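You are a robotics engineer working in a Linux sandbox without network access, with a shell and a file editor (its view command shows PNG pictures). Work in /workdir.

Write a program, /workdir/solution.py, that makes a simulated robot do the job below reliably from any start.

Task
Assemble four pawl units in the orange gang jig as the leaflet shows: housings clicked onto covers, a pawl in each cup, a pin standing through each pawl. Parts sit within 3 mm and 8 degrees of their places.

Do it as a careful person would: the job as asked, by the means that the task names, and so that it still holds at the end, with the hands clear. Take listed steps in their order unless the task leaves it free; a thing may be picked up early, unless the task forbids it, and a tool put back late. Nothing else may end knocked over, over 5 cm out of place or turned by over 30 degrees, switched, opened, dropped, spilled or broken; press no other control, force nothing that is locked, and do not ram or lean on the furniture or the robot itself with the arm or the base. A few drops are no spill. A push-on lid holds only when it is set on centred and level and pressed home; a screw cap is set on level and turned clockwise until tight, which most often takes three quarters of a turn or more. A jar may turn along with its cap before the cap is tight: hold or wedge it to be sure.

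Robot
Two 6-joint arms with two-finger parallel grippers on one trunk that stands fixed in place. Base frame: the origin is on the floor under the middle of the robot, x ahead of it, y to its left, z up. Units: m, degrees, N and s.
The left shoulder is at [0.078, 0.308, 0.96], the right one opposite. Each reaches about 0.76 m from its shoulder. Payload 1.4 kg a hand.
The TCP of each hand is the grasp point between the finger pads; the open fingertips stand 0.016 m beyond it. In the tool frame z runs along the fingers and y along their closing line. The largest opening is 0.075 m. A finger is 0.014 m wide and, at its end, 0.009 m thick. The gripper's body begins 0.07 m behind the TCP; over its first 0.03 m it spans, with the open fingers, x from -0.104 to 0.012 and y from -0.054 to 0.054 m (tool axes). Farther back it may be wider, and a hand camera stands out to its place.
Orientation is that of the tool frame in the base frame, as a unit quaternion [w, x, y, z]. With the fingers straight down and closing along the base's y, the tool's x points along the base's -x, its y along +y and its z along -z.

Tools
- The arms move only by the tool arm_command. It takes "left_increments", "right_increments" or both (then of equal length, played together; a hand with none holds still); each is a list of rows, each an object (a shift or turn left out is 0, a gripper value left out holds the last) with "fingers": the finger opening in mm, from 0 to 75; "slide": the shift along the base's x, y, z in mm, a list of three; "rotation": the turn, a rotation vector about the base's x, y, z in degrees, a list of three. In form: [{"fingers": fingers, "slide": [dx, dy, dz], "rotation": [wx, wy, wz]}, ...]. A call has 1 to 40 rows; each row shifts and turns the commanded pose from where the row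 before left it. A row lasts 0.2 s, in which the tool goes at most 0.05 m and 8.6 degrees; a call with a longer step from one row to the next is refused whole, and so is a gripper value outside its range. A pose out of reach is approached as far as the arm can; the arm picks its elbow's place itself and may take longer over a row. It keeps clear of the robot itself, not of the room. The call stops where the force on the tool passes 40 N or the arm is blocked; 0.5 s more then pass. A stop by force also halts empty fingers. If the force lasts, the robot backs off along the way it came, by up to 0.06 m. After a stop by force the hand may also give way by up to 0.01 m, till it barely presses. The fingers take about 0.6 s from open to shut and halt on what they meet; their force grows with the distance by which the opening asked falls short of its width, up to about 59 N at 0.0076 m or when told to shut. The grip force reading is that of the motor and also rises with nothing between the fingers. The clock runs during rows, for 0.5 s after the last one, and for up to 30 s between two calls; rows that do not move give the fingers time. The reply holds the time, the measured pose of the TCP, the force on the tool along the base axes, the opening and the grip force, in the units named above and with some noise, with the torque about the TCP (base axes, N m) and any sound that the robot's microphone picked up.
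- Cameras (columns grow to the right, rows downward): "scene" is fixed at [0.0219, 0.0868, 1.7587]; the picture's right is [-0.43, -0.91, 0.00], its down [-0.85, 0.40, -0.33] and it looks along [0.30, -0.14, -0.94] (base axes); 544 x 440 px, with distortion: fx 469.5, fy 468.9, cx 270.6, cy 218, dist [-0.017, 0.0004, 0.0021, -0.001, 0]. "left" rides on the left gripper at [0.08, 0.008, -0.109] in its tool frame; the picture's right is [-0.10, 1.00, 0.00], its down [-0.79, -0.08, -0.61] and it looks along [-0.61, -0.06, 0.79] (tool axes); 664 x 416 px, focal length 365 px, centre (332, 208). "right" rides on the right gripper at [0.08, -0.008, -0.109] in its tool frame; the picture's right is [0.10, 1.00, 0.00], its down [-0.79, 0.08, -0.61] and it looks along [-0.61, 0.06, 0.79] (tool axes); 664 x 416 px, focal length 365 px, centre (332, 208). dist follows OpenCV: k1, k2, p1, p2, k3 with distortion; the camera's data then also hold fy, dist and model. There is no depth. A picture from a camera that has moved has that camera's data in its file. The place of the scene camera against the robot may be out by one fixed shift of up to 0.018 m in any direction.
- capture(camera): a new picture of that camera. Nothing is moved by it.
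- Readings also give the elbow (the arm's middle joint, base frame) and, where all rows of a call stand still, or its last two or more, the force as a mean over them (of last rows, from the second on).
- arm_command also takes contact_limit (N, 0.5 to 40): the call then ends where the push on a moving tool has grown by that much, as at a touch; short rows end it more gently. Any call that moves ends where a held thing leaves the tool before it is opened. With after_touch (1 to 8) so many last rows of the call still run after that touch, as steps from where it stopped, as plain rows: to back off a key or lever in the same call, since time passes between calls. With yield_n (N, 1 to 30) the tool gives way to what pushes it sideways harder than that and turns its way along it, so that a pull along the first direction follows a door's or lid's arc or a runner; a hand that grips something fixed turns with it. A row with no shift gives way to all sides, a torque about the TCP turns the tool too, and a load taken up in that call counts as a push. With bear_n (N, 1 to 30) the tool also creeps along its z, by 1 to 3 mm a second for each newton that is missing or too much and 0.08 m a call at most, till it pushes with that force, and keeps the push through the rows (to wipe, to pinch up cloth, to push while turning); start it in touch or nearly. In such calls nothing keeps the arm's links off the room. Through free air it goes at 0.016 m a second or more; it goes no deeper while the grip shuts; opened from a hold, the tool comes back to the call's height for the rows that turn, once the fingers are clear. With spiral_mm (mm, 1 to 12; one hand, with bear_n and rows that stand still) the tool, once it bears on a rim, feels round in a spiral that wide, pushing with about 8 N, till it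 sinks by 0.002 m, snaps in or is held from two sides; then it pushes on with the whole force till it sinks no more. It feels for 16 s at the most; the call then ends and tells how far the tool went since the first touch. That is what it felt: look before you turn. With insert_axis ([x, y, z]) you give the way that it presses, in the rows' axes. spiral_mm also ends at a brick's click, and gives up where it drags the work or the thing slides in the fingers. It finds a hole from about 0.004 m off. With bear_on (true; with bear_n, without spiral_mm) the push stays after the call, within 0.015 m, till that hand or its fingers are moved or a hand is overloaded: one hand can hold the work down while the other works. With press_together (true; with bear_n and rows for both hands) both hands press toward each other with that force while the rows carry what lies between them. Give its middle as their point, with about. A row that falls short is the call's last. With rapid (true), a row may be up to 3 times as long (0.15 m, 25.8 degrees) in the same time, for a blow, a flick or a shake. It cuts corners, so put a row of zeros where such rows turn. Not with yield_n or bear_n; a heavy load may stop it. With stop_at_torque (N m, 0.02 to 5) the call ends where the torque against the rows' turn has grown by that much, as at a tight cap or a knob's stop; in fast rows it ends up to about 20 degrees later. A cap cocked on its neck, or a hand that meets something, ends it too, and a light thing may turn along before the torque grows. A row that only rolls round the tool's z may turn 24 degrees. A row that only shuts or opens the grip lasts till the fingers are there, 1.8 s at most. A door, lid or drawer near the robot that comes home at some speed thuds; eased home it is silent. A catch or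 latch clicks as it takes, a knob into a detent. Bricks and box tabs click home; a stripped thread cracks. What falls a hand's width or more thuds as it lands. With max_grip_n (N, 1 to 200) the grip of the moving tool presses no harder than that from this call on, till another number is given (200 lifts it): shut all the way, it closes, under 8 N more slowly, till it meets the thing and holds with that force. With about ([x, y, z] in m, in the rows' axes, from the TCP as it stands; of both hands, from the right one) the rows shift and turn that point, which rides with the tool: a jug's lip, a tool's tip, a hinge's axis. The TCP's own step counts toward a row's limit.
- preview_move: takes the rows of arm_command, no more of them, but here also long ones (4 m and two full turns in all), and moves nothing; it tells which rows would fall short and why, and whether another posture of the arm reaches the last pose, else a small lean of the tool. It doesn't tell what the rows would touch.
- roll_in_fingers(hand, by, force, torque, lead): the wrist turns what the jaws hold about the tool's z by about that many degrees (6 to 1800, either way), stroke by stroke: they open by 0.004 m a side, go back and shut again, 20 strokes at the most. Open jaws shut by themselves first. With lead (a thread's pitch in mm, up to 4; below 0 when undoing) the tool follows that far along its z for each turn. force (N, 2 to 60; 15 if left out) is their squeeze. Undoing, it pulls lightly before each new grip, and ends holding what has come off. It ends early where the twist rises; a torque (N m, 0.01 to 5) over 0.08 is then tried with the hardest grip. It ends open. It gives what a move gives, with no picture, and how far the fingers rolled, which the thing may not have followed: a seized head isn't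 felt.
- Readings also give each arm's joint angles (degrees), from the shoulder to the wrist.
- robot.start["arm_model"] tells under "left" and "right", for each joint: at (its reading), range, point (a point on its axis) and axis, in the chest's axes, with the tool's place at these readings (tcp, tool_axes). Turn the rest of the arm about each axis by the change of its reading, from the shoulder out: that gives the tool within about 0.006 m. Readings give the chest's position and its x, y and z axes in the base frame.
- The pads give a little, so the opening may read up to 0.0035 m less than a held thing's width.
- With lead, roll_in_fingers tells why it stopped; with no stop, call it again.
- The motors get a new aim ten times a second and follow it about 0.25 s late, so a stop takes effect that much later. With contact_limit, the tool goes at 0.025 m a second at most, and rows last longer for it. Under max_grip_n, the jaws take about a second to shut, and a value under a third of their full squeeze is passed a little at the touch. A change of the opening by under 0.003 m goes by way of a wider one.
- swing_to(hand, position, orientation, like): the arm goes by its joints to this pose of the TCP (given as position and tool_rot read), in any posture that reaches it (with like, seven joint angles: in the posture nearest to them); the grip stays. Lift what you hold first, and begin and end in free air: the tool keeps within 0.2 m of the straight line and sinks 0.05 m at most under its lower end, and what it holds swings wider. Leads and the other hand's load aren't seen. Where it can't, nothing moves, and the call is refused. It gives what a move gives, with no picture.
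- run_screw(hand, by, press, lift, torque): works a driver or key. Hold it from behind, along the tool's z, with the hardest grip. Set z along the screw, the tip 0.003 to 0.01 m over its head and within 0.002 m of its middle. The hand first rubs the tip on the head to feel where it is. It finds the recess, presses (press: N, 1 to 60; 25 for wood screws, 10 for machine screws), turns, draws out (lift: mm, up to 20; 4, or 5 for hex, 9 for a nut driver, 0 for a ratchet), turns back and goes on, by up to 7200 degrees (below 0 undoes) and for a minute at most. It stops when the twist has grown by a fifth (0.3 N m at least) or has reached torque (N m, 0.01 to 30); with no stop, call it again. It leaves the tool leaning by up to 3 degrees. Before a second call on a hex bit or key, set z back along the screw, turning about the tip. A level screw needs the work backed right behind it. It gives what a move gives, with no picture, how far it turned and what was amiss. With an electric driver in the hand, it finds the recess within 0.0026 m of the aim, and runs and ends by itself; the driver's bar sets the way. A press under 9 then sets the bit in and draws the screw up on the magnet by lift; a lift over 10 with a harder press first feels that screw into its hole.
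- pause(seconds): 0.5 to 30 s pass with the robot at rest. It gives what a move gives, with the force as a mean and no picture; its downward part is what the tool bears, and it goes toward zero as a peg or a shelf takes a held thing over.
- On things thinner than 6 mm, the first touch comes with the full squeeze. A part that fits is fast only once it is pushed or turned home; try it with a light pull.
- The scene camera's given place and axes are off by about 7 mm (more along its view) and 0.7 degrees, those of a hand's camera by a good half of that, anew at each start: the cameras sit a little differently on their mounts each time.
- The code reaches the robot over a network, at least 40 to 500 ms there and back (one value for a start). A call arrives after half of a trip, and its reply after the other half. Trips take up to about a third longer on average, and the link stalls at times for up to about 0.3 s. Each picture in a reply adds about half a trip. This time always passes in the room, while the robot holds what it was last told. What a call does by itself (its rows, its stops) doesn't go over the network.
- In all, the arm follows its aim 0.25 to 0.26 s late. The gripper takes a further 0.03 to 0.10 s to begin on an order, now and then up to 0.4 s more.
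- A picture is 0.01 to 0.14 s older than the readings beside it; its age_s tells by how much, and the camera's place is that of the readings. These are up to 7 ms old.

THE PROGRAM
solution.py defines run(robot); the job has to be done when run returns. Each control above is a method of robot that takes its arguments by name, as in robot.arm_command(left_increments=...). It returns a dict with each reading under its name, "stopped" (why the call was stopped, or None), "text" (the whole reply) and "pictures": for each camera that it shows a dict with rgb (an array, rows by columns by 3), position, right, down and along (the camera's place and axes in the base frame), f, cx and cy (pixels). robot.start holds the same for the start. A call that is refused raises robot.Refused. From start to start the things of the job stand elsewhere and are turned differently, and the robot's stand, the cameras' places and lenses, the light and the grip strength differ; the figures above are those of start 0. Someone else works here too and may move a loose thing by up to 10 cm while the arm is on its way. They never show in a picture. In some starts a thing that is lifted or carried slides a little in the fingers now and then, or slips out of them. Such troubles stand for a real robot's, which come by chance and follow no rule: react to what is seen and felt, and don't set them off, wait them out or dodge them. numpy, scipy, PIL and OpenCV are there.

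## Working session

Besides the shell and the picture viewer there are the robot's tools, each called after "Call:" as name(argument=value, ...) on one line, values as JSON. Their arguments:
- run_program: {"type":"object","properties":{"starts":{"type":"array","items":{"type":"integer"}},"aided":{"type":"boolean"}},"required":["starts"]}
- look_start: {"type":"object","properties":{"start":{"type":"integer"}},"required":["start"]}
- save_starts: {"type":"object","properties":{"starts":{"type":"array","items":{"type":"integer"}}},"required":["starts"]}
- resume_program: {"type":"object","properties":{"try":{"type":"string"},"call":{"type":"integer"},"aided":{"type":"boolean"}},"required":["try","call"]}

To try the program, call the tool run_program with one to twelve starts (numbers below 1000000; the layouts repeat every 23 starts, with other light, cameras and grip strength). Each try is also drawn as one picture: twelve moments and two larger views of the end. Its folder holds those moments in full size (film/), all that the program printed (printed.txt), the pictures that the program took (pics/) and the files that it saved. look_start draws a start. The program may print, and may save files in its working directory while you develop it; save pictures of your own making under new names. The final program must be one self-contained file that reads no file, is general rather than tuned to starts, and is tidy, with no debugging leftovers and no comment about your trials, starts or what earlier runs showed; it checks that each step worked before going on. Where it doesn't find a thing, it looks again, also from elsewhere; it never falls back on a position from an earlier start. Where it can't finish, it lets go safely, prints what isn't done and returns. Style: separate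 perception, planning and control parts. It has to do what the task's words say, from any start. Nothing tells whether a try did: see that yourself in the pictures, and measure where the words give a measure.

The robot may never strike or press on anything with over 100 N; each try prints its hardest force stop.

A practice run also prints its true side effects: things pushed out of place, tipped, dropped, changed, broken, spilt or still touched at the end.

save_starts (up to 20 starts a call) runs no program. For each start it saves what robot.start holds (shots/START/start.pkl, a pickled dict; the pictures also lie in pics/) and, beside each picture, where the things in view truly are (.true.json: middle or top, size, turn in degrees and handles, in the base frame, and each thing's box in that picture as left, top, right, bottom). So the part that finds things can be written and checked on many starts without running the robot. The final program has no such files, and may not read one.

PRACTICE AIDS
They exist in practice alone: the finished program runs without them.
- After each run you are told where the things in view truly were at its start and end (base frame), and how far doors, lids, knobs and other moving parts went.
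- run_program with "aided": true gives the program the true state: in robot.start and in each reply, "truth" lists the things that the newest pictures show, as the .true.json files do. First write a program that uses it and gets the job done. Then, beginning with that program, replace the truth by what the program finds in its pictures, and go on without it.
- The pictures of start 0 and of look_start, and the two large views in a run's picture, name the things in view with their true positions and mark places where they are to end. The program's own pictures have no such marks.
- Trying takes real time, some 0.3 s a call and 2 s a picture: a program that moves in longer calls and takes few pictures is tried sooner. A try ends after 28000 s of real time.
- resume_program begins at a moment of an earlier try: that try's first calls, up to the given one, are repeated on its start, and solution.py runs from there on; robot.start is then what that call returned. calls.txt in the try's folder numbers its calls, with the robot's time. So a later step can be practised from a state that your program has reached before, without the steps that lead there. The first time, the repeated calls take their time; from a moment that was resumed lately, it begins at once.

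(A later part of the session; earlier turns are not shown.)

```bash
cd /workdir && ls && wc -l src/*.py dev/*.py && cat src/a_head.py src/b_shape.py
```

```text
__pycache__
dev
mk.sh
old
pics
runs
shots
solution.py
src
start0
tmp
   122 src/a_head.py
   160 src/b_shape.py
   219 src/c_models.py
   440 src/d_track.py
   178 src/e_scene.py
    98 src/f_small.py
   309 src/g_plan.py
   111 src/h_arm.py
    67 src/i_job.py
    84 dev/ba.py
    33 dev/base0.py
    57 dev/base1.py
    44 dev/common.py
    17 dev/draw.py
    19 dev/e1.py
    36 dev/e2.py
    31 dev/e3.py
    25 dev/e4.py
    21 dev/fake.py
    30 dev/kin.py
     7 dev/lib.py
   101 dev/models.py
    15 dev/mont.py
    61 dev/wrap.py
     9 dev/x1.py
  2294 total
"""Assemble four pawl units in the orange gang jig.

The file has five parts: geometry, models, perception, planning and control.
Lengths are in millimetres. Poses are 4x4 matrices in the world frame, which is the robot's base
frame lifted to the table top. A twist is (shift, rotation vector) in the axes of its pose.
"""
import collections
import copy
import functools
import itertools

import cv2
import numpy as np
from scipy import ndimage
from scipy.spatial import ConvexHull
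from scipy.spatial.transform import Rotation

DEG = np.pi / 180
AHEAD, LEFT, UP = np.eye(3)
SIDES = ("left", "right")


# ============================================================================
# Geometry
# ============================================================================

def skew(v):
    return np.array([[0, -v[2], v[1]], [v[2], 0, -v[0]], [-v[1], v[0], 0]], float)


def unit(vectors):
    vectors = np.asarray(vectors, float)
    return vectors / np.maximum(np.linalg.norm(vectors, axis=-1, keepdims=True), 1e-12)


def turn(axis, angles):
    """Rotation matrices about a unit axis, for one angle in radians or for many."""
    k, angles = skew(axis), np.asarray(angles, float)[..., None, None]
    return np.eye(3) + np.sin(angles) * k + (1 - np.cos(angles)) * (k @ k)


def rot(vector):
    return turn(unit(vector), np.linalg.norm(vector))


def rotvec(frame):
    return Rotation.from_matrix(frame[..., :3, :3]).as_rotvec()


def orthogonal(matrix):
    u, _, vt = np.linalg.svd(matrix)
    return u @ vt


def angle_about(axis, u, v):
    """The turn about a unit axis that takes direction u to direction v."""
    return np.arctan2(np.cross(u, v) @ axis, np.sum(u * v, -1) - (u @ axis) * (v @ axis))


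def pose(position=(0, 0, 0), rotation=np.eye(3)):
    result = np.zeros(np.broadcast_shapes(np.shape(position)[:-1], np.shape(rotation)[:-2]) + (4, 4))
    result[..., :3, :3], result[..., :3, 3], result[..., 3, 3] = rotation, position, 1
    return result


def flat_pose(x, y, z, yaw=0.0):
    return pose((x, y, z), turn(UP, yaw * DEG))


def raised(frame, height):
    return pose(np.multiply.outer(height, UP)) @ frame


def inv(frame):
    back = np.swapaxes(frame[..., :3, :3], -1, -2)
    return pose(-(back @ frame[..., :3, 3:])[..., 0], back)


def apply(frame, points):
    """Carries points through one pose, or through each of many."""
    moved = np.asarray(points, float) @ np.swapaxes(frame[..., :3, :3], -1, -2)
    return moved + (frame[:3, 3] if frame.ndim == 2 else frame[..., None, :3, 3])


def from_twist(twist):
    return pose(twist[:3], rot(twist[3:]))


def to_twist(frame):
    return np.r_[frame[:3, 3], rotvec(frame)]


def adjoint(frame):
    """Carries a twist from the axes of `frame` into its parent's axes."""
    r = frame[:3, :3]
    return np.block([[r, skew(frame[:3, 3]) @ r], [np.zeros((3, 3)), r]])


def apart(first, second):
    """Distance in millimetres and angle in degrees between two poses."""
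    twist = to_twist(inv(first) @ second)
    return np.linalg.norm(twist[:3]), np.linalg.norm(twist[3:]) / DEG


def yaw_of(frame):
    return np.arctan2(frame[1, 0] - frame[0, 1], frame[0, 0] + frame[1, 1]) / DEG


def tilt_of(frame):
    return np.arccos(np.clip(frame[..., 2, 2], -1, 1)) / DEG


def spread(shift, angle):
    """Covariance of a twist from standard deviations in millimetres and degrees."""
    return np.diag(np.r_[np.broadcast_to(shift, 3), np.broadcast_to(angle, 3) * DEG] ** 2)


def grid(*axes):
    """All combinations of the given values, one to a row."""
    return np.array(list(itertools.product(*axes)), float)


# ============================================================================
# Models
# ============================================================================

def arc(x, y, radius, first, last, count):
    angles = np.linspace(first, last, count) * DEG
    return np.c_[x + radius * np.cos(angles), y + radius * np.sin(angles)]


def circle(x, y, radius, sides=24):
    return arc(x, y, radius, 0, 360, sides + 1)[:-1]


def box(x0, x1, y0, y1):
    return np.array([[x0, y0], [x1, y0], [x1, y1], [x0, y1]], float)


class Solid:
    """A counter-clockwise outline lofted from z0 to z1; a bore removes material instead.

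    `rim` names the picture cue that marks its top edge, `side` the cue of its silhouette;
    `marked` limits both to so many of the outline's first sides.
    """

    def __init__(self, outline, z0, z1, top=None, rim=None, side=None, bore=False, marked=None):
        top = outline if top is None else top
        self.low = np.c_[outline, np.full(len(outline), z0)]
        self.high = np.c_[top, np.broadcast_to(z1, len(top))]
        self.rim, self.side, self.bore, self.marked = rim, side, bore, marked

    def edges(self):
        """Yields (from, to, normal of one face, normal of the other, cue, is a rim)."""
        low, high = self.low, self.high
        low_next, high_next = np.roll(low, -1, 0), np.roll(high, -1, 0)
        faces = unit(np.cross(low_next + high_next - low - high, high + high_next - low - low_next))
        if self.bore:
            faces = -faces
        for i, face in enumerate(faces[:self.marked]):
            if self.rim or self.side:
                yield high[i], high_next[i], face, UP, self.rim or self.side, bool(self.rim)
            if self.side:
                yield low[i], low_next[i], face, -UP, self.side, False
                yield low[i], high[i], face, faces[i - 1], self.side, False

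    def skin(self, spacing):
        """Points on the solid's side faces."""
        points = []
        for share in np.linspace(0, 1, int(np.ptp(np.r_[self.low, self.high][:, 2]) / spacing) + 2):
            ring = self.low + share * (self.high - self.low)
            for start, end in zip(ring, np.roll(ring, -1, 0)):
                count = int(np.linalg.norm(end - start) / spacing) + 1
                points.append(np.linspace(start, end, count, endpoint=False))
        return np.vstack(points)


def thinned(points, spacing):
    return points[np.unique(np.round(points / spacing), axis=0, return_index=True)[1]]


class Shape:
    """A rigid model: a distance field for sight lines and clearance, and edges to find it by."""

    def __init__(self, solids, voxel, spacing, dark=False):
        self.solids, self.voxel, self.spacing, self.dark = solids, voxel, spacing, dark
        self.corners = np.vstack([ring for s in solids if not s.bore for ring in (s.low, s.high)])
        self.low = self.corners.min(0) - 2 * voxel
        self.high = self.corners.max(0) + 2 * voxel
        self.middle = (self.low + self.high) / 2
        self.radius = np.linalg.norm(self.corners - self.middle, axis=1).max()
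        self.skin = thinned(np.vstack([s.skin(2 * spacing) for s in solids if not s.bore]), 2 * spacing)
        self.field = ndimage.distance_transform_edt(self._voxels() == 0, voxel).astype(np.float32)
        self._sample_edges()

    def _voxels(self):
        voxels = np.zeros(np.ceil((self.high - self.low) / self.voxel).astype(int)[::-1] + 1, np.uint8)
        for solid in self.solids:
            z0, z1 = solid.low[0, 2], solid.high[:, 2].min()
            for k, layer in enumerate(voxels):
                share = (self.low[2] + k * self.voxel - z0) / (z1 - z0)
                if -1e-6 <= share <= 1 + solid.bore * self.voxel / (z1 - z0):
                    outline = (solid.low + share * (solid.high - solid.low) - self.low)[:, :2]
                    cells = np.round(outline / self.voxel * 16).astype(np.int32)
                    cv2.fillPoly(layer, [cells], int(not solid.bore), shift=4)
        return voxels

    def _sample_edges(self):
        rows, cues = [], []
        for solid in self.solids:
            for start, end, first, second, cue, rim in solid.edges():
                length = np.linalg.norm(end - start)
                count = max(1, round(length / self.spacing))
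                for share in (np.arange(count) + 0.5) / count:
                    rows.append(np.r_[start + share * (end - start), unit(end - start),
                                      first, second, rim, length / count])
                    cues.append(cue)
        table = np.array(rows).reshape(-1, 14)
        beside = table[:, :3] + 1.6 * self.voxel * (table[:, 6:9] * (1, 1, 0) - 0.5 * UP)
        open_air = (table[:, 12] == 0) | (self.distance(beside) > 0)
        table, self.cues = table[open_air], np.array(cues)[open_air]
        self.points, self.tangents, self.first, self.second = np.split(table[:, :12], 4, axis=1)
        self.rim, self.length = table[:, 12] > 0, table[:, 13]

    def distance(self, points):
        """Distance of points from the shape, to about half a voxel; zero inside it."""
        cells = (points - self.low) / self.voxel
        near = np.clip(cells, 0, np.array(self.field.shape[::-1]) - 1)
        x, y, z = np.moveaxis((near + 0.5).astype(int), -1, 0)
        return np.hypot(self.field[z, y, x], np.linalg.norm(cells - near, axis=-1) * self.voxel)

    def bounds(self):
        return self.low, self.high

    def lumps(self):
        """The corners of each solid."""
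        return [np.r_[solid.low, solid.high] for solid in self.solids if not solid.bore]

    def blocks(self, eye, directions, far):
        """Whether rays from `eye` meet the shape before the distances `far`."""
        with np.errstate(divide="ignore", invalid="ignore"):
            a, b = ((corner - eye) / directions for corner in self.bounds())
        reach = np.maximum(np.minimum(a, b).max(1), 0)
        leave = np.minimum(np.maximum(a, b).min(1), far)
        hit = np.zeros(len(directions), bool)
        rays = np.nonzero(leave > reach)[0]
        while len(rays):
            steps = reach[rays] + np.arange(6)[:, None] * self.voxel
            free = self.distance(eye + np.minimum(steps, leave[rays])[..., None] * directions[rays])
            hit[rays] = (free == 0).any(0)
            reach[rays] = steps[-1] + np.maximum(free[-1] - self.voxel, self.voxel)
            rays = rays[~hit[rays] & (reach[rays] < leave[rays])]
        return hit


class Jaws(Shape):
    """The hand in its tool frame. It is modelled at one opening and stretched to any other."""

    GAP = 6.0
    stretch = 0.0

    def opened(self, width):
        jaws = copy.copy(self)
        jaws.stretch = (width - self.GAP) / 2
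        jaws.points, jaws.skin = jaws.stretched(self.points), jaws.stretched(self.skin)
        jaws.radius = self.radius + jaws.stretch
        return jaws

    def stretched(self, points):
        return points + np.sign(points) * LEFT * self.stretch

    def lumps(self):
        return [self.stretched(corners) for corners in super().lumps()]

    def distance(self, points):
        side = points[..., 1:2]
        return super().distance(points - np.sign(side) * np.minimum(np.abs(side), self.stretch) * LEFT)

    def bounds(self):
        return self.low - self.stretch * LEFT, self.high + self.stretch * LEFT
```

```bash
cd /workdir && cat src/c_models.py
```

```text
# The jig and the parts share their axes when assembled: x runs to the far, wavy edge, and the
# origin of a cover or housing lies on its post's axis, level with its lowest point.
PLATE = 12.0
STATIONS = ((52, -50), (52, 50), (-52, -50), (-52, 50))
SLOTS = (-66, -22, 22, 66)
BOLT = (14, 82)
CUP = (-25.45, 16.97)
BODY_RADIUS = 29.03
LUGS = ((39.9, 32.0), (34.7, 32.0), (30.5, -32.0), (11.87, -32.0), (-23.4, -21.88))
WAVE = np.c_[[33.3, 35.8, 37.5, 38.9, 39.9, 40.6, 40.6, 40.3, 40.3, 40.9, 41.7, 43.1, 44.3, 44.0],
             [-29, -25.5, -21.4, -16.3, -10.2, -3.1, 4.1, 10.2, 16.3, 19.4, 21.9, 24.4, 27, 29]]
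PAWL_FLANK = np.array([(8.9, 1.5), (7.5, 2.4), (4.2, 4.2), (1.6, 5.7), (-1.8, 5.9), (-4.3, 7.55),
                       (-5.73, 7.5), (-5.0, 3.4), (-5.7, 1.75)])
PIN_LENGTH = 25.0

# Sections of a finger: z, back, front, and the inner and outer face beyond half the opening.
FINGER = ((-60, -80, 6.45, 5.1, 25), (-52.9, -72.1, 6.45, 5.1, 25),
          (-10.2, -27.9, 5.9, 0.54, 7.54), (16, -6.3, 6, 0, 2.7))


def finger_solids(sections, opening):
    for sign in (1, -1):
        rings = [box(back, front, *sorted(sign * (opening / 2 + np.array(faces))))
                 for _, back, front, *faces in sections]
        for k in range(len(rings) - 1):
            yield Solid(rings[k], sections[k][0], sections[k + 1][0], rings[k + 1],
                        side="dark" if k else None)


def hand_shape():
    palm = Solid(box(-104, 12, -29, 29), -75, -57)
    return Jaws([*finger_solids(FINGER, Jaws.GAP), palm], 0.8, 1.5, dark=True)


def jig_shape():
    solids = [Solid(box(-101.85, 101.85, -99.9, 99.9), 0, PLATE - 0.7, rim="orange")]
    upright = functools.partial(Solid, z0=PLATE - 0.7, side="on orange")
    solids += [upright(circle(x, y, 3.8, 16), z1=PLATE + 0.8) for x, y in grid((-94, 94), (-92, 92))]
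    for x, y in STATIONS:
        solids += [
            upright(circle(x, y, 12.8), z1=PLATE + 14),
            upright(box(x + 13.3, x + 20.75, y - 11.7, y + 11.7), z1=PLATE + 13.4),
            upright(circle(x - 27.67, y + 18.44, 3.08, 12), z1=PLATE + 19.7, rim="white"),
            Solid(circle(x, y, 8.58), PLATE + 14, PLATE + 29.6, side="any"),
            Solid(circle(x, y, 8.58), PLATE + 29.6, PLATE + 34.8, circle(x, y, 5.3), rim="white")]
        for guide in ((x + 21.17, y + 32.2), (x + 21.17, y - 32.2)):
            solids += [
                upright(circle(*guide, 2.41, 12), z1=PLATE + 22.4),
                Solid(circle(*guide, 2.41, 12), PLATE + 22.4, PLATE + 27.9, circle(*guide, 0.5, 12),
                      side="any")]
    return Shape(solids, 0.9, 1.5)


def bolted_strip(rim):
    bolts = [Solid(circle(BOLT[0], y, 4, 16), rim, 8.7, side="dark") for y in (-BOLT[1], BOLT[1])]
    return [Solid(box(-19.87, 19.87, -87.93, 87.93), 0, rim, rim="blue"), *bolts]


def strip_shape():
    solids = bolted_strip(7.2) + [Solid(box(-19.3, 19.3, -87.3, 87.3), 7, 8)]
    for y in SLOTS:
        solids += [Solid(circle(0, y, 4.5, 16), 8, 16, side="any"), Solid(circle(0, y, 1.2, 8), 16, 20)]
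    return Shape(solids, 0.5, 1.5)


def rack_shape():
    solids = bolted_strip(7.6) + [Solid(box(-8, 8, -80, 80), 7.6, 17.1, rim="any")]
    solids += [Solid(circle(0, y, 2.25, 12), 8, 17.1, rim="blue", bore=True) for y in SLOTS]
    return Shape(solids, 0.5, 1.5)


def leaflet_shape():
    """The stand, with the origin in the middle of its front foot."""
    foot = Solid(np.roll(box(0, 30, -210, 210), 2, 0), 0, 1, rim="white", marked=3)
    return Shape([Solid(box(8, 193, -202, 202), 0, 267, box(92, 101, -202, 202)), foot], 4, 8)


def lug_solids(places, z0, z1, around=(0, 0)):
    for x, y in places:
        outward = unit((0, y) if x > 0 else np.subtract((x, y), around))
        heading = np.arctan2(outward[1], outward[0]) / DEG
        end = arc(x, y, 2.3, heading - 90, heading + 90, 7)
        yield Solid(np.vstack([end[0] - 3.2 * outward, end, end[-1] - 3.2 * outward]), z0, z1, rim="white")
        yield Solid(circle(x, y, 0.86, 6), z0, z1, rim="white", bore=True)


def shell_solids(z0, z1, lip_z0, lip_heights):
    """The plate that cover and housing share, and its wavy edge."""
    heights = np.interp(WAVE[:, 1], np.linspace(-29, 29, 5), lip_heights)
    yield Solid(np.vstack([arc(0, 0, BODY_RADIUS - 1, 90, 270, 25), WAVE * (1, 0.965) - (1.5, 0)]), z0, z1)
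    yield Solid(np.vstack([WAVE, WAVE[::-1] - (2, 0)]), lip_z0, np.r_[heights, heights[::-1]],
                rim="white", marked=len(WAVE) - 1)


def wall_outline(left_end, right_end):
    outer, inner = (np.vstack([[(left_end, r)], arc(0, 0, r, 90, 270, 25), [(right_end, -r)]])
                    for r in (BODY_RADIUS, BODY_RADIUS - 1.5))
    return np.vstack([outer, inner[::-1]])


def cover_shape():
    return Shape([*shell_solids(11.5, 13.7, 13.5, (15.6, 16.7, 17.0, 16.6, 17.8)),
                  Solid(wall_outline(44, 33), 11.5, 18.4, rim="white", marked=26),
                  *lug_solids((*LUGS, (-20.07, 25.07)), 15.3, 18.3),
                  Solid(circle(0, 0, 9.65), 11, 13.7, rim="white", bore=True)], 0.5, 1.2)


def housing_shape():
    return Shape([*shell_solids(0, 7.5, 0, (8.9, 8.2, 8.0, 8.25, 7.4)),
                  Solid(wall_outline(25, 25), 0, 7.95, rim="white", marked=26),
                  *lug_solids(LUGS, 0, 2.95),
                  *lug_solids(((-21.84, 30.37), (-37.4, 23.88), (-36.75, 9.05)), 0, 14.35, CUP),
                  Solid(circle(0, 0, 11.22), 7, 34.35, rim="white"),
                  Solid(circle(*CUP, 12.25), 0, 15.3, rim="white"),
                  Solid(circle(0, 0, 9.77), 0, 34.35, rim="white", bore=True),
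                  Solid(circle(*CUP, 10.81), 8.4, 15.3, rim="white", bore=True),
                  Solid(circle(*CUP, 1.3, 8), 0, 8.4, rim="white", bore=True)], 0.5, 1.2)


def pawl_shape():
    """The pawl stands on its flat side, with the broad lobe along x."""
    outline = np.vstack([[(9.57, 0)], PAWL_FLANK, [(-5.93, 0)], PAWL_FLANK[::-1] * (1, -1)])
    return Shape([Solid(outline, 0, 3.16, side="grey"),
                  Solid(circle(0, 0, 3.8, 20), 3.16, 9.52, side="grey")], 0.25, 0.7, dark=True)


def pin_shape():
    shank = circle(0, 0, 1.48, 12)
    return Shape([Solid(circle(0, 0, 0.6, 12), 0, 2.5, shank, side="any"),
                  Solid(shank, 2.5, PIN_LENGTH - 2, side="any"),
                  Solid(circle(0, 0, 2.46, 16), PIN_LENGTH - 2, PIN_LENGTH, side="white")], 0.25, 0.8)


SHAPES = {"hand": hand_shape, "jig": jig_shape, "strip": strip_shape, "rack": rack_shape,
          "leaflet": leaflet_shape, "cover": cover_shape, "housing": housing_shape,
          "pawl": pawl_shape, "pin": pin_shape}


@functools.cache
def shape_of(kind):
    return SHAPES[kind]()


class Chain:
    """The nominal kinematics of one arm: a slewing joint, three pitch joints, yaw and roll."""

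    def __init__(self, start, side):
        model = start["arm_model"][side]
        used = np.linalg.norm(model["axis"], axis=1) > 0.5
        chest = pose(1000 * np.array(start["chest position"]), orthogonal(np.transpose(start["chest axes"])))
        self.home = np.array(model["at"])[used] * DEG
        self.limits = np.array(model["range"])[used].T * DEG
        self.points = apply(chest, 1000 * np.array(model["point"])[used])
        self.axes = unit(np.array(model["axis"])[used] @ chest[:3, :3].T)
        self.tool = chest @ pose(1000 * np.array(model["tcp"]), orthogonal(np.transpose(model["tool_axes"])))
        self.wrist = self.points[4] + self.axes[4] * ((self.points[5] - self.points[4]) @ self.axes[4])

    def motions(self, joints):
        """How each link has moved from its home pose, for one posture or for many."""
        motion, result = np.eye(4), []
        for axis, point, angle in zip(self.axes, self.points, np.moveaxis(joints - self.home, -1, 0)):
            rotation = turn(axis, angle)
            motion = motion @ pose(point - rotation @ point, rotation)
            result.append(motion)
        return result

    def forward(self, joints):
        return self.motions(joints)[-1] @ self.tool

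    def screws(self, joints):
        """A point on each joint's axis, and the axis."""
        motions = self.motions(joints)
        return (np.array([apply(m, point) for m, point in zip(motions, self.points)]),
                np.array([m[:3, :3] @ axis for m, axis in zip(motions, self.axes)]))

    def inverse(self, tool):
        """The posture for one tool pose or for many; not a number where it is out of reach."""
        slew, pitch, _, _, yaw, roll = self.axes
        base, shoulder, elbow, hand = self.points[:4]
        motion = tool @ inv(self.tool)
        q1 = angle_about(slew, self.wrist - base, motion[..., :3, :3] @ self.wrist + motion[..., :3, 3] - base)
        back = turn(slew, -q1)
        motion = pose(base - back @ base, back) @ motion
        rotation = motion[..., :3, :3]
        pointing = rotation @ roll
        q5 = (np.arcsin(np.clip(pointing @ pitch, -1, 1)) - np.arcsin(roll @ pitch)) \
            * np.sign(np.cross(yaw, roll) @ pitch)
        total = angle_about(pitch, turn(yaw, q5) @ roll, pointing)
        rest = turn(yaw, -q5) @ turn(pitch, -total) @ rotation
        q6 = angle_about(roll, yaw, rest @ yaw)
        reach = rotation @ self.wrist + motion[..., :3, 3] - turn(pitch, total) @ (self.wrist - hand) - shoulder
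        upper, fore = elbow - shoulder, hand - elbow
        cosine = (np.sum(reach ** 2, -1) - upper @ upper - fore @ fore) \
            / (2 * np.linalg.norm(upper) * np.linalg.norm(fore))
        q3 = np.arccos(np.where(np.abs(cosine) <= 1, cosine, np.nan)) - angle_about(pitch, upper, fore)
        q2 = angle_about(pitch, upper + turn(pitch, q3) @ fore, reach)
        joints = self.home + np.stack([q1, q2, q3, total - q2 - q3, q5, q6], -1)
        return (joints + np.pi) % (2 * np.pi) - np.pi

    def posture(self, tool):
        """The posture for one tool pose, with the model's rounding errors worked out."""
        return self.inverse(tool @ inv(self.forward(self.inverse(tool))) @ tool)

    def slack(self, joints):
        """Degrees from the nearest joint limit or the stretched elbow; negative if unreachable."""
        gaps = np.minimum(joints - self.limits[0], self.limits[1] - joints) / DEG
        gaps[..., 2] = (gaps[..., 2] - 8) / 2
        return np.nan_to_num(gaps.min(-1), nan=-90)

    def loads(self, joints):
        """The torque that the links' weight puts on each joint, roughly, in newton metres."""
        points, axes = self.screws(joints)
        masses = ((1, (points[1] + points[2]) / 2, 1.2), (2, (points[2] + points[3]) / 2, 1.0),
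                  (3, points[4], 0.45), (4, points[5], 0.4),
                  (5, apply(self.forward(joints), (-40, 0, -90)), 0.7))
        return sum((np.arange(6) <= link) * (np.cross(centre - points, -0.00981 * mass * UP) * axes).sum(1)
                   for link, centre, mass in masses)
```

```bash
cd /workdir && cat src/d_track.py
```

```text
# ============================================================================
# Perception
# ============================================================================

# Weights of red, green and blue that make each kind of edge fall off toward its outside.
CUES = {"white": (0.1, 0.45, 0.45), "orange": (1, 0, 0), "blue": (0, 0, 1), "dark": (-0.2, -0.4, -0.4),
        "grey": (0.5, 0, -1), "on orange": (-1, 0, 0), "any": (0.33, 0.33, 0.33)}


class Values:
    """Estimated numbers."""

    def __init__(self, values):
        self.values = np.array(values, float)
        self.size = self.values.size

    def nudge(self, change):
        self.values = self.values + change.reshape(self.values.shape)


class Placed:
    """Something with an estimated pose."""

    size = 6

    def __init__(self, frame):
        self.pose = frame

    def nudge(self, change):
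        self.pose = self.pose @ from_twist(change)


class Body(Placed):
    """A thing of known shape. While a hand carries it, its pose is given in that camera's axes."""

    def __init__(self, kind, frame, carrier=None):
        super().__init__(frame)
        self.kind, self.shape, self.carrier = kind, shape_of(kind), carrier

    @property
    def middle(self):
        return apply(self.pose, self.shape.middle)


class Belief:
    """One joint Gaussian over the errors of all that is estimated."""

    def __init__(self):
        self.nodes, self.cov = [], np.zeros((0, 0))

    def span(self, *nodes):
        starts = dict(zip(self.nodes, np.cumsum([0] + [node.size for node in self.nodes])))
        return np.concatenate([starts[node] + np.arange(node.size) for node in nodes])

    def of(self, *nodes):
        span = self.span(*nodes)
        return self.cov[np.ix_(span, span)]

    def tie(self, node, noise, parents=()):
        """Makes a node's error the sum of noise and of its parents' errors, each through a matrix."""
        if node not in self.nodes:
            self.nodes.append(node)
            self.cov = np.pad(self.cov, (0, node.size))
        rows, own = np.zeros((node.size, len(self.cov))), self.span(node)
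        for parent, matrix in parents:
            rows[:, self.span(parent)] += matrix
        cross = rows @ self.cov
        self.cov[own], self.cov[:, own] = cross, cross.T
        self.cov[np.ix_(own, own)] = cross @ rows.T + noise

    def loosen(self, node, noise):
        self.tie(node, noise, [(node, np.eye(node.size))])

    def drop(self, node):
        own = self.span(node)
        self.cov = np.delete(np.delete(self.cov, own, 0), own, 1)
        self.nodes.remove(node)

    def update(self, nodes, information, pull):
        """Takes in a measurement of some nodes, given in information form."""
        span = self.span(*nodes)
        gain = self.cov[:, span] @ np.linalg.inv(np.eye(len(span)) + information @ self.of(*nodes))
        self.cov = self.cov - gain @ information @ self.cov[span]
        self.cov = (self.cov + self.cov.T) / 2
        nudge_all(self.nodes, gain @ pull)

    def measure(self, nodes, rows, residuals, deviations):
        weighted = np.transpose(rows) / np.square(deviations)
        self.update(nodes, weighted @ rows, weighted @ residuals)


def nudge_all(nodes, change):
    for node, part in zip(nodes, np.split(change, np.cumsum([node.size for node in nodes]))):
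        node.nudge(part)


def camera_pose(picture):
    return pose(1000 * np.asarray(picture["position"], float),
                orthogonal(np.c_[picture["right"], picture["down"], picture["along"]]))


def tool_pose(reply, side):
    return pose(1000 * np.asarray(reply[side + "_position"], float),
                Rotation.from_quat(np.roll(reply[side + "_tool_rot"], -1)).as_matrix())


class Rig:
    """Where a hand and its camera truly are, given what the motors read.

    Each link is off its motor by an offset, a sag under load, a share of the gear's play and a
    remainder that wanders as the arm moves. Every picture refines these, and also the `bloom`:
    by how many pixels this camera shows each kind of edge too far out.
    """

    PLAY = 0.145 * DEG
    WANDER = np.array([0.08, 0.1, 0.1, 0.15, 0.15, 0.15]) * DEG

    def __init__(self, belief, start, side):
        self.belief, self.chain = belief, Chain(start, side)
        self.mount = inv(tool_pose(start, side)) @ camera_pose(start["pictures"][side])
        self.hand = Body("hand", inv(self.mount), side)
        self.errors = Values([np.zeros(6), np.zeros(6), (1, 0, 0, 0, 0.7, 0.7), np.zeros(6)])
        self.table, self.bloom = Values([740.0]), Values(np.zeros(len(CUES)))
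        self.joints, self.play, self.held = self.chain.posture(tool_pose(start, side)), np.zeros(6), None
        deviations = np.r_[np.full(6, 2 * DEG), np.full(6, 0.3 * DEG), np.full(6, 0.3), self.WANDER]
        belief.tie(self.errors, np.diag(deviations ** 2))
        belief.tie(self.table, np.diag([12.0 ** 2]))
        belief.tie(self.bloom, 0.35 ** 2 * np.eye(len(CUES)))
        lever = adjoint(self.mount)
        belief.tie(self.hand, lever @ spread(4.5, 0.4) @ lever.T)
        self.open_to(1000 * start[side + "_width"])

    def open_to(self, width):
        self.width, self.hand.shape = width, shape_of("hand").opened(width)

    def follow(self, read_tool):
        joints = self.chain.posture(read_tool)
        travel = np.abs(joints - self.joints) / DEG
        self.joints, self.play = joints, self.play_at(joints)
        self.unsettle(np.exp(-travel / 3 - np.linalg.norm(travel) / 40))

    def unsettle(self, kept):
        """Forgets all but a share of what is known of the wandering remainder."""
        scale = np.r_[np.ones(18), np.broadcast_to(kept, 6)]
        self.errors.values = self.errors.values * scale.reshape(4, 6)
        noise = np.r_[np.zeros(18), self.WANDER ** 2] * (1 - scale ** 2)
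        self.belief.tie(self.errors, np.diag(noise), [(self.errors, np.diag(scale))])

    def play_at(self, joints):
        return np.clip(self.play - (joints - self.joints), -self.PLAY, self.PLAY)

    def causes(self, joints):
        return np.array([np.ones(6), self.chain.loads(joints), self.play_at(joints), np.ones(6)])

    def links(self, joints):
        return joints + (self.errors.values * self.causes(joints)).sum(0)

    def tool(self, joints=None):
        return raised(self.chain.forward(self.links(self.joints if joints is None else joints)),
                      -self.table.values[0])

    def camera(self):
        return self.tool() @ inv(self.hand.pose)

    def camera_parents(self):
        """How the camera's pose hangs on what is estimated."""
        links = self.links(self.joints)
        points, axes = self.chain.screws(links)
        to_camera = adjoint(self.hand.pose @ inv(self.chain.forward(links)))
        by_link = to_camera @ np.c_[np.cross(points, axes), axes].T
        return [(self.errors, np.hstack([by_link * cause for cause in self.causes(self.joints)])),
                (self.table, -to_camera[:, 2:3]), (self.hand, -adjoint(self.hand.pose))]

    def rough_postures(self, tools):
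        """What the motors would read with the hand at many poses, to within a degree."""
        return self.chain.inverse(raised(tools, self.table.values[0])) + self.joints - self.links(self.joints)

    def rough_tools(self, postures):
        return raised(self.chain.forward(postures - self.joints + self.links(self.joints)), -self.table.values[0])

    def posture(self, tool):
        """What the motors will read once the hand has gone from here to this pose."""
        links, joints = self.chain.posture(raised(tool, self.table.values[0])), self.joints
        for _ in range(12):
            joints = joints + links - self.links(joints)
        return joints


def sample(image, pixels):
    pixels = np.asarray(pixels, np.float32)
    return cv2.remap(image, pixels[..., 0], pixels[..., 1], cv2.INTER_LINEAR, borderMode=cv2.BORDER_REPLICATE)


def ramp(values, low, high):
    return np.clip((values - low) / (high - low), 0, 1)


class View(Placed):
    """One picture of a hand's camera, with that camera's estimated pose."""

    def __init__(self, picture, rig):
        super().__init__(rig.camera())
        self.rig, self.rgb = rig, np.asarray(picture["rgb"], np.float32)
        self.focal = float(picture["f"])
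        self.centre = np.array([picture["cx"], picture["cy"]], float) - 0.5
        self.limit = np.array([self.rgb.shape[1] - 1, 0.76 * self.rgb.shape[0]])
        self.clear = np.ones(self.rgb.shape[:2], bool)
        self.images, self.scores = {}, {}

    def pixels(self, points):
        """Projects points that are given in the camera's axes."""
        return points[..., :2] / np.maximum(points[..., 2:], 1) * self.focal + self.centre

    def project(self, points):
        return self.pixels(apply(inv(self.pose), points))

    def inside(self, pixels, margin=0):
        """Whether pixels lie in the part of the picture that the palm leaves free."""
        return np.all((pixels >= margin) & (pixels <= self.limit - margin), axis=-1)

    def shows(self, pixels):
        column, row = np.moveaxis(np.clip(pixels, 0, self.limit).astype(int), -1, 0)
        return self.inside(pixels, 2) & self.clear[row, column]

    def to_camera(self, body):
        return body.pose if body.carrier else inv(self.pose) @ body.pose

    def mask_out(self, bodies):
        """Notes which pixels the hand and its load cover."""
        covered = np.zeros(self.rgb.shape[:2], np.uint8)
        for body in bodies:
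            for corners in body.shape.lumps():
                outline = np.clip(self.pixels(apply(body.pose, corners)), -3000, 3000)
                cv2.fillConvexPoly(covered, cv2.convexHull(np.round(outline).astype(np.int32)), 1)
        self.clear = cv2.dilate(covered, np.ones((9, 9), np.uint8)) == 0

    def cue(self, name, blur=0):
        """A grey picture in which the named material is brighter than what lies around it."""
        if (name, blur) not in self.images:
            self.images[name, blur] = cv2.GaussianBlur(self.cue(name), (0, 0), blur) if blur \
                else self.rgb @ np.float32(CUES[name])
        return self.images[name, blur]

    def material(self, name):
        """A picture that steps up by about one where the named material begins."""
        if (name, "material") not in self.images:
            colours = cv2.GaussianBlur(self.rgb, (0, 0), 0.7) + 4
            red, green, blue = np.moveaxis(colours, -1, 0)
            if name == "orange":
                image = ramp(red / green, 1.25, 1.5) * ramp(red, 35, 60)
            elif name == "white":
                image = np.log(np.maximum(colours.min(-1), 50))
            elif name == "blue":
                table = (green > 1.2 * red) & (blue > 0.95 * green) & (blue < 1.4 * green) & (green > 40)
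                cast = np.median((blue / green)[table]) if table.any() else 1.15
                image = ramp(blue / green / cast, 1.08, 1.22) * ramp(blue, 45, 70)
            else:
                tint = np.clip(blue - 0.75 * red, 0, 120)
                around = cv2.morphologyEx(tint, cv2.MORPH_CLOSE, np.ones((55, 55), np.uint8))
                image = ramp(tint / (around + 1), 0.36, 0.22) * ramp(red / blue, 1.9, 1.6) * ramp(blue, 140, 100)
            self.images[name, "material"] = image.astype(np.float32)
        return self.images[name, "material"]


def hidden(view, points, bodies, beyond=False):
    """Whether bodies lie in front of points (in the camera's axes), or anywhere on their sight lines."""
    distance = np.linalg.norm(points, axis=1)
    rays = points / distance[:, None]
    blocked = np.zeros(len(points), bool)
    for body in bodies:
        frame = view.to_camera(body)
        middle, back = apply(frame, body.shape.middle), inv(frame)
        open_rays = np.nonzero(~blocked & (middle @ middle - (rays @ middle) ** 2 < body.shape.radius ** 2))[0]
        if len(open_rays):
            blocked[open_rays] = body.shape.blocks(back[:3, 3], rays[open_rays] @ back[:3, :3].T,
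                                                   np.inf if beyond else distance[open_rays])
    return blocked


class Edges:
    """The edge samples of one body that a view shows, about one to three pixels."""

    def __init__(self, view, body, others):
        self.view, self.body = view, body
        shape, frame = body.shape, view.to_camera(body)
        back = frame[:3, :3].T
        points, first, second = apply(frame, shape.points), shape.first @ back, shape.second @ back
        facing_first, facing_second = (first * points).sum(1) < 0, (second * points).sum(1) < 0
        across = np.cross(unit(points), shape.tangents @ back)
        extent = np.linalg.norm(across, axis=1) * shape.length * view.focal / np.maximum(points[:, 2], 1)
        usable = np.where(shape.rim, facing_second, facing_first != facing_second)
        usable &= (points[:, 2] > 15) & view.inside(view.pixels(points), 4)
        index = np.nonzero(usable)[0]
        index = index[np.diff(np.r_[0, np.cumsum(extent[index])] // (1.5 if shape.radius < 20 else 3)) > 0]
        points, rim, across = points[index], shape.rim[index, None], unit(across[index])
        flank = np.where(rim, shape.first[index] * (1, 1, 0) @ back, first[index] + second[index])
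        across *= np.sign((across * flank).sum(1))[:, None]
        lift = 1.3 * shape.voxel
        outer = points + lift * np.where(rim, unit(flank) / 2 + second[index], across)
        keep = ~hidden(view, outer - lift / 2 * unit(points), [body])
        keep[keep] = ~hidden(view, outer[keep] - 1.5 * unit(points[keep]), others)
        if shape.dark:
            beside = points + np.maximum(1.5 * lift, 0.004 * points[:, 2:]) * across
            keep[keep] = ~hidden(view, beside[keep], [b for b in (body, *others) if b.shape.dark], beyond=True)
        if keep.any() and not body.carrier:
            keep[keep] = view.shows(view.pixels(points[keep]))
        self.index, self.across = index[keep], across[keep] @ back.T
        self.extent = np.maximum(extent[self.index], 1.5 if shape.radius < 20 else 3)
        self.cues = shape.cues[self.index]
        self.project()

    def project(self):
        """Projects the samples anew; `rows` gives their shift in pixels per twist of the body and bloom."""
        view, shape, frame = self.view, self.body.shape, self.view.to_camera(self.body)
        rotation = frame[:3, :3]
        local = shape.points[self.index]
        points = apply(frame, local)
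        self.pixels, self.depth = view.pixels(points), points[:, 2]
        along = view.pixels(points + 0.1 * shape.tangents[self.index] @ rotation.T) - self.pixels
        outward = view.pixels(points + 0.1 * self.across @ rotation.T) - self.pixels
        normals = unit(along[:, ::-1] * (1, -1))
        self.normals = normals * np.where((normals * outward).sum(1) < 0, -1, 1)[:, None]
        scaled = self.normals * view.focal / points[:, 2:]
        by_point = np.c_[scaled, -(scaled * points[:, :2]).sum(1) / self.depth] @ rotation
        self.rows = np.c_[by_point, np.cross(local, by_point), self.cues[:, None] == np.array(list(CUES))]
        self.pixels += (self.rows[:, 6:] @ view.rig.bloom.values)[:, None] * self.normals

    def greys(self, pixels, blur=0):
        """Each sample's cue at a row of pixels."""
        greys = np.zeros(pixels.shape[:2], np.float32)
        for cue in set(self.cues):
            greys[self.cues == cue] = sample(self.view.cue(cue, blur), pixels[self.cues == cue])
        return greys

    def slide(self, deviation):
        """Offsets along the normals after the one shift of the whole outline that suits the picture best."""
        steps = np.linspace(-3, 3, 2 * int(min(2 * deviation, 16)) + 1) * deviation
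        shifts = grid(steps, steps)
        gain = np.median(self.depth) / self.depth
        blur = 1 if deviation < 10 else 2
        pixels = self.pixels[:, None] + gain[:, None, None] * shifts
        inner, outer = (self.greys(pixels + k * blur * self.normals[:, None], blur) for k in (-1.5, 1.5))
        step = np.clip(8 * (inner - outer) / (np.abs(inner) + np.abs(outer) + 50), -1, 1)
        step[self.cues == "any"] = np.abs(step[self.cues == "any"]) / 2
        merit = self.extent @ step / self.extent.sum() - 0.012 * (shifts ** 2).sum(1) / deviation ** 2
        return gain * (self.normals @ shifts[merit.argmax()]), np.full(len(gain), ramp(merit.max(), 0.1, 0.5))

    def search(self, reach):
        """Offset in pixels along the normal, and strength, of the likeliest edge at each sample."""
        reach = np.broadcast_to(reach, len(self.index))[:, None]
        half = int(2 * reach.max()) + 6
        offsets = np.arange(-half, half + 1) * 0.5
        line = self.pixels[:, None] + offsets[:, None] * self.normals[:, None]
        sideways = (self.normals[:, ::-1] * (1, -1) * np.minimum(self.extent / 3, 1.5)[:, None])[:, None]
        profile = sum(self.greys(line + k * sideways) for k in (-1, 0, 1)) / 3
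        slope = -2 * ndimage.gaussian_filter1d(profile, 1.2, axis=1, order=1)
        slope[self.cues == "any"] = np.abs(slope[self.cues == "any"])
        contrast = slope / (np.abs(ndimage.gaussian_filter1d(profile, 3, axis=1)) + 25)
        peak = (slope >= np.roll(slope, 1, 1)) & (slope > np.roll(slope, -1, 1)) & (np.abs(offsets) <= reach)
        merit = (peak & self.view.inside(line, 1)) * np.sqrt(np.clip(contrast, 0, 0.4)) \
            * np.exp(-(offsets / reach) ** 2)
        rows, best = np.arange(len(line)), np.clip(merit.argmax(1), 1, 2 * half - 1)
        before, at, after = (slope[rows, best + k] for k in (-1, 0, 1))
        fine = np.clip((before - after) / np.minimum(before - 2 * at + after, -1e-6) / 2, -1, 1)
        return offsets[best] + fine / 2, ramp(contrast[rows, best], 0.025, 0.095) * (merit[rows, best] > 0)

    def agreement(self):
        """The length of edge, in pixels, that the picture bears out, and the length that it should."""
        offsets, strength = self.search(2.0)
        return np.array([np.minimum(1, 2 * strength) * np.exp(-(offsets / 1.2) ** 2) @ self.extent,
                         self.extent.sum()])


class Fit:
    """Trial poses for views and bodies, under which the bodies' edges lie on the pictures'.

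    `shares` tells for each body how much of its visible edge was found, `lengths` how long that edge is.
    """

    REACHES = (9, 7, 5, 3.5, 2.5, 2, 2)

    def __init__(self, scene, views, bodies):
        self.belief = scene.belief
        self.nodes = [*views, *bodies, *dict.fromkeys(view.rig.bloom for view in views)]
        self.prior = self.belief.of(*self.nodes)
        self.state = np.zeros(len(self.prior))
        self.information, self.pull = np.zeros_like(self.prior), np.zeros(len(self.prior))
        saved, edges = [dict(vars(node)) for node in self.nodes], []
        for step, reach in enumerate(self.REACHES):
            if step in (0, 3):
                edges = [Edges(view, body, scene.others(view, body)) for view in views for body in bodies]
                edges = [edge for edge in edges if len(edge.index) >= 6]
            self._solve([self._measure(edge, reach, slide=step == 0) for edge in edges], reach)
            self._restore(saved)
            nudge_all(self.nodes, self.state)
            for edge in edges:
                edge.project()
        totals = {body: sum((e.agreement() for e in edges if e.body is body), np.zeros(2)) for body in bodies}
        self.lengths = {body: length for body, (_, length) in totals.items()}
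        self.shares = {body: found / max(length, 1) for body, (found, length) in totals.items()}
        self.poses = {body: body.pose for body in bodies}
        self._restore(saved)

    def _restore(self, saved):
        for node, fields in zip(self.nodes, saved):
            vars(node).update(fields)

    def _measure(self, edges, reach, slide):
        starts = dict(zip(self.nodes, np.cumsum([0] + [node.size for node in self.nodes])))
        link = np.zeros((6 + len(CUES), len(self.state)))
        link[:6, starts[edges.body] + np.arange(6)] = np.eye(6)
        link[6:, starts[edges.view.rig.bloom] + np.arange(len(CUES))] = np.eye(len(CUES))
        if not edges.body.carrier:
            link[:6, starts[edges.view] + np.arange(6)] = -adjoint(inv(edges.view.to_camera(edges.body)))
        deviations = np.sqrt(np.abs((edges.rows @ (link @ self.prior @ link.T) * edges.rows).sum(1)))
        typical = np.percentile(deviations, 70)
        offsets, strength = edges.slide(min(typical, 20)) if slide and typical > 2 \
            else edges.search(np.clip(3 * deviations, 2.5, max(reach, 2.5)))
        weights = strength * edges.extent / 3 / max(1.0, edges.extent.sum() / 600) ** 0.5
        pixel = np.median(edges.depth) / edges.view.focal
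        slop = np.diag(np.r_[[pixel] * 3, [pixel / edges.body.shape.radius] * 3, np.ones(len(CUES))] ** 2) / 16
        return link, edges.rows, offsets + edges.rows @ link @ self.state, weights, slop, slide and typical > 2

    def _solve(self, measurements, reach):
        """Robust least squares; `slop` keeps any one outline from counting as exact."""
        for scale in reach * np.array([0.6, 0.4, 0.3, 0.25]):
            self.information, self.pull = np.zeros_like(self.prior), np.zeros(len(self.prior))
            for link, rows, offsets, weights, slop, slid in measurements:
                misfit = (offsets - rows @ link @ self.state) / scale * (not slid)
                weighted = rows.T * (weights / (1 + misfit ** 2) ** 2 / max(0.5, reach / 4) ** 2)
                soft = link.T @ np.linalg.inv(np.eye(len(link)) + weighted @ rows @ slop * (100 if slid else 1))
                self.information += soft @ weighted @ rows @ link
                self.pull += soft @ weighted @ offsets
            self.state = self.prior @ np.linalg.solve(np.eye(len(self.state)) + self.information @ self.prior,
                                                      self.pull)

    def commit(self):
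        self.belief.update(self.nodes, self.information, self.pull)
```

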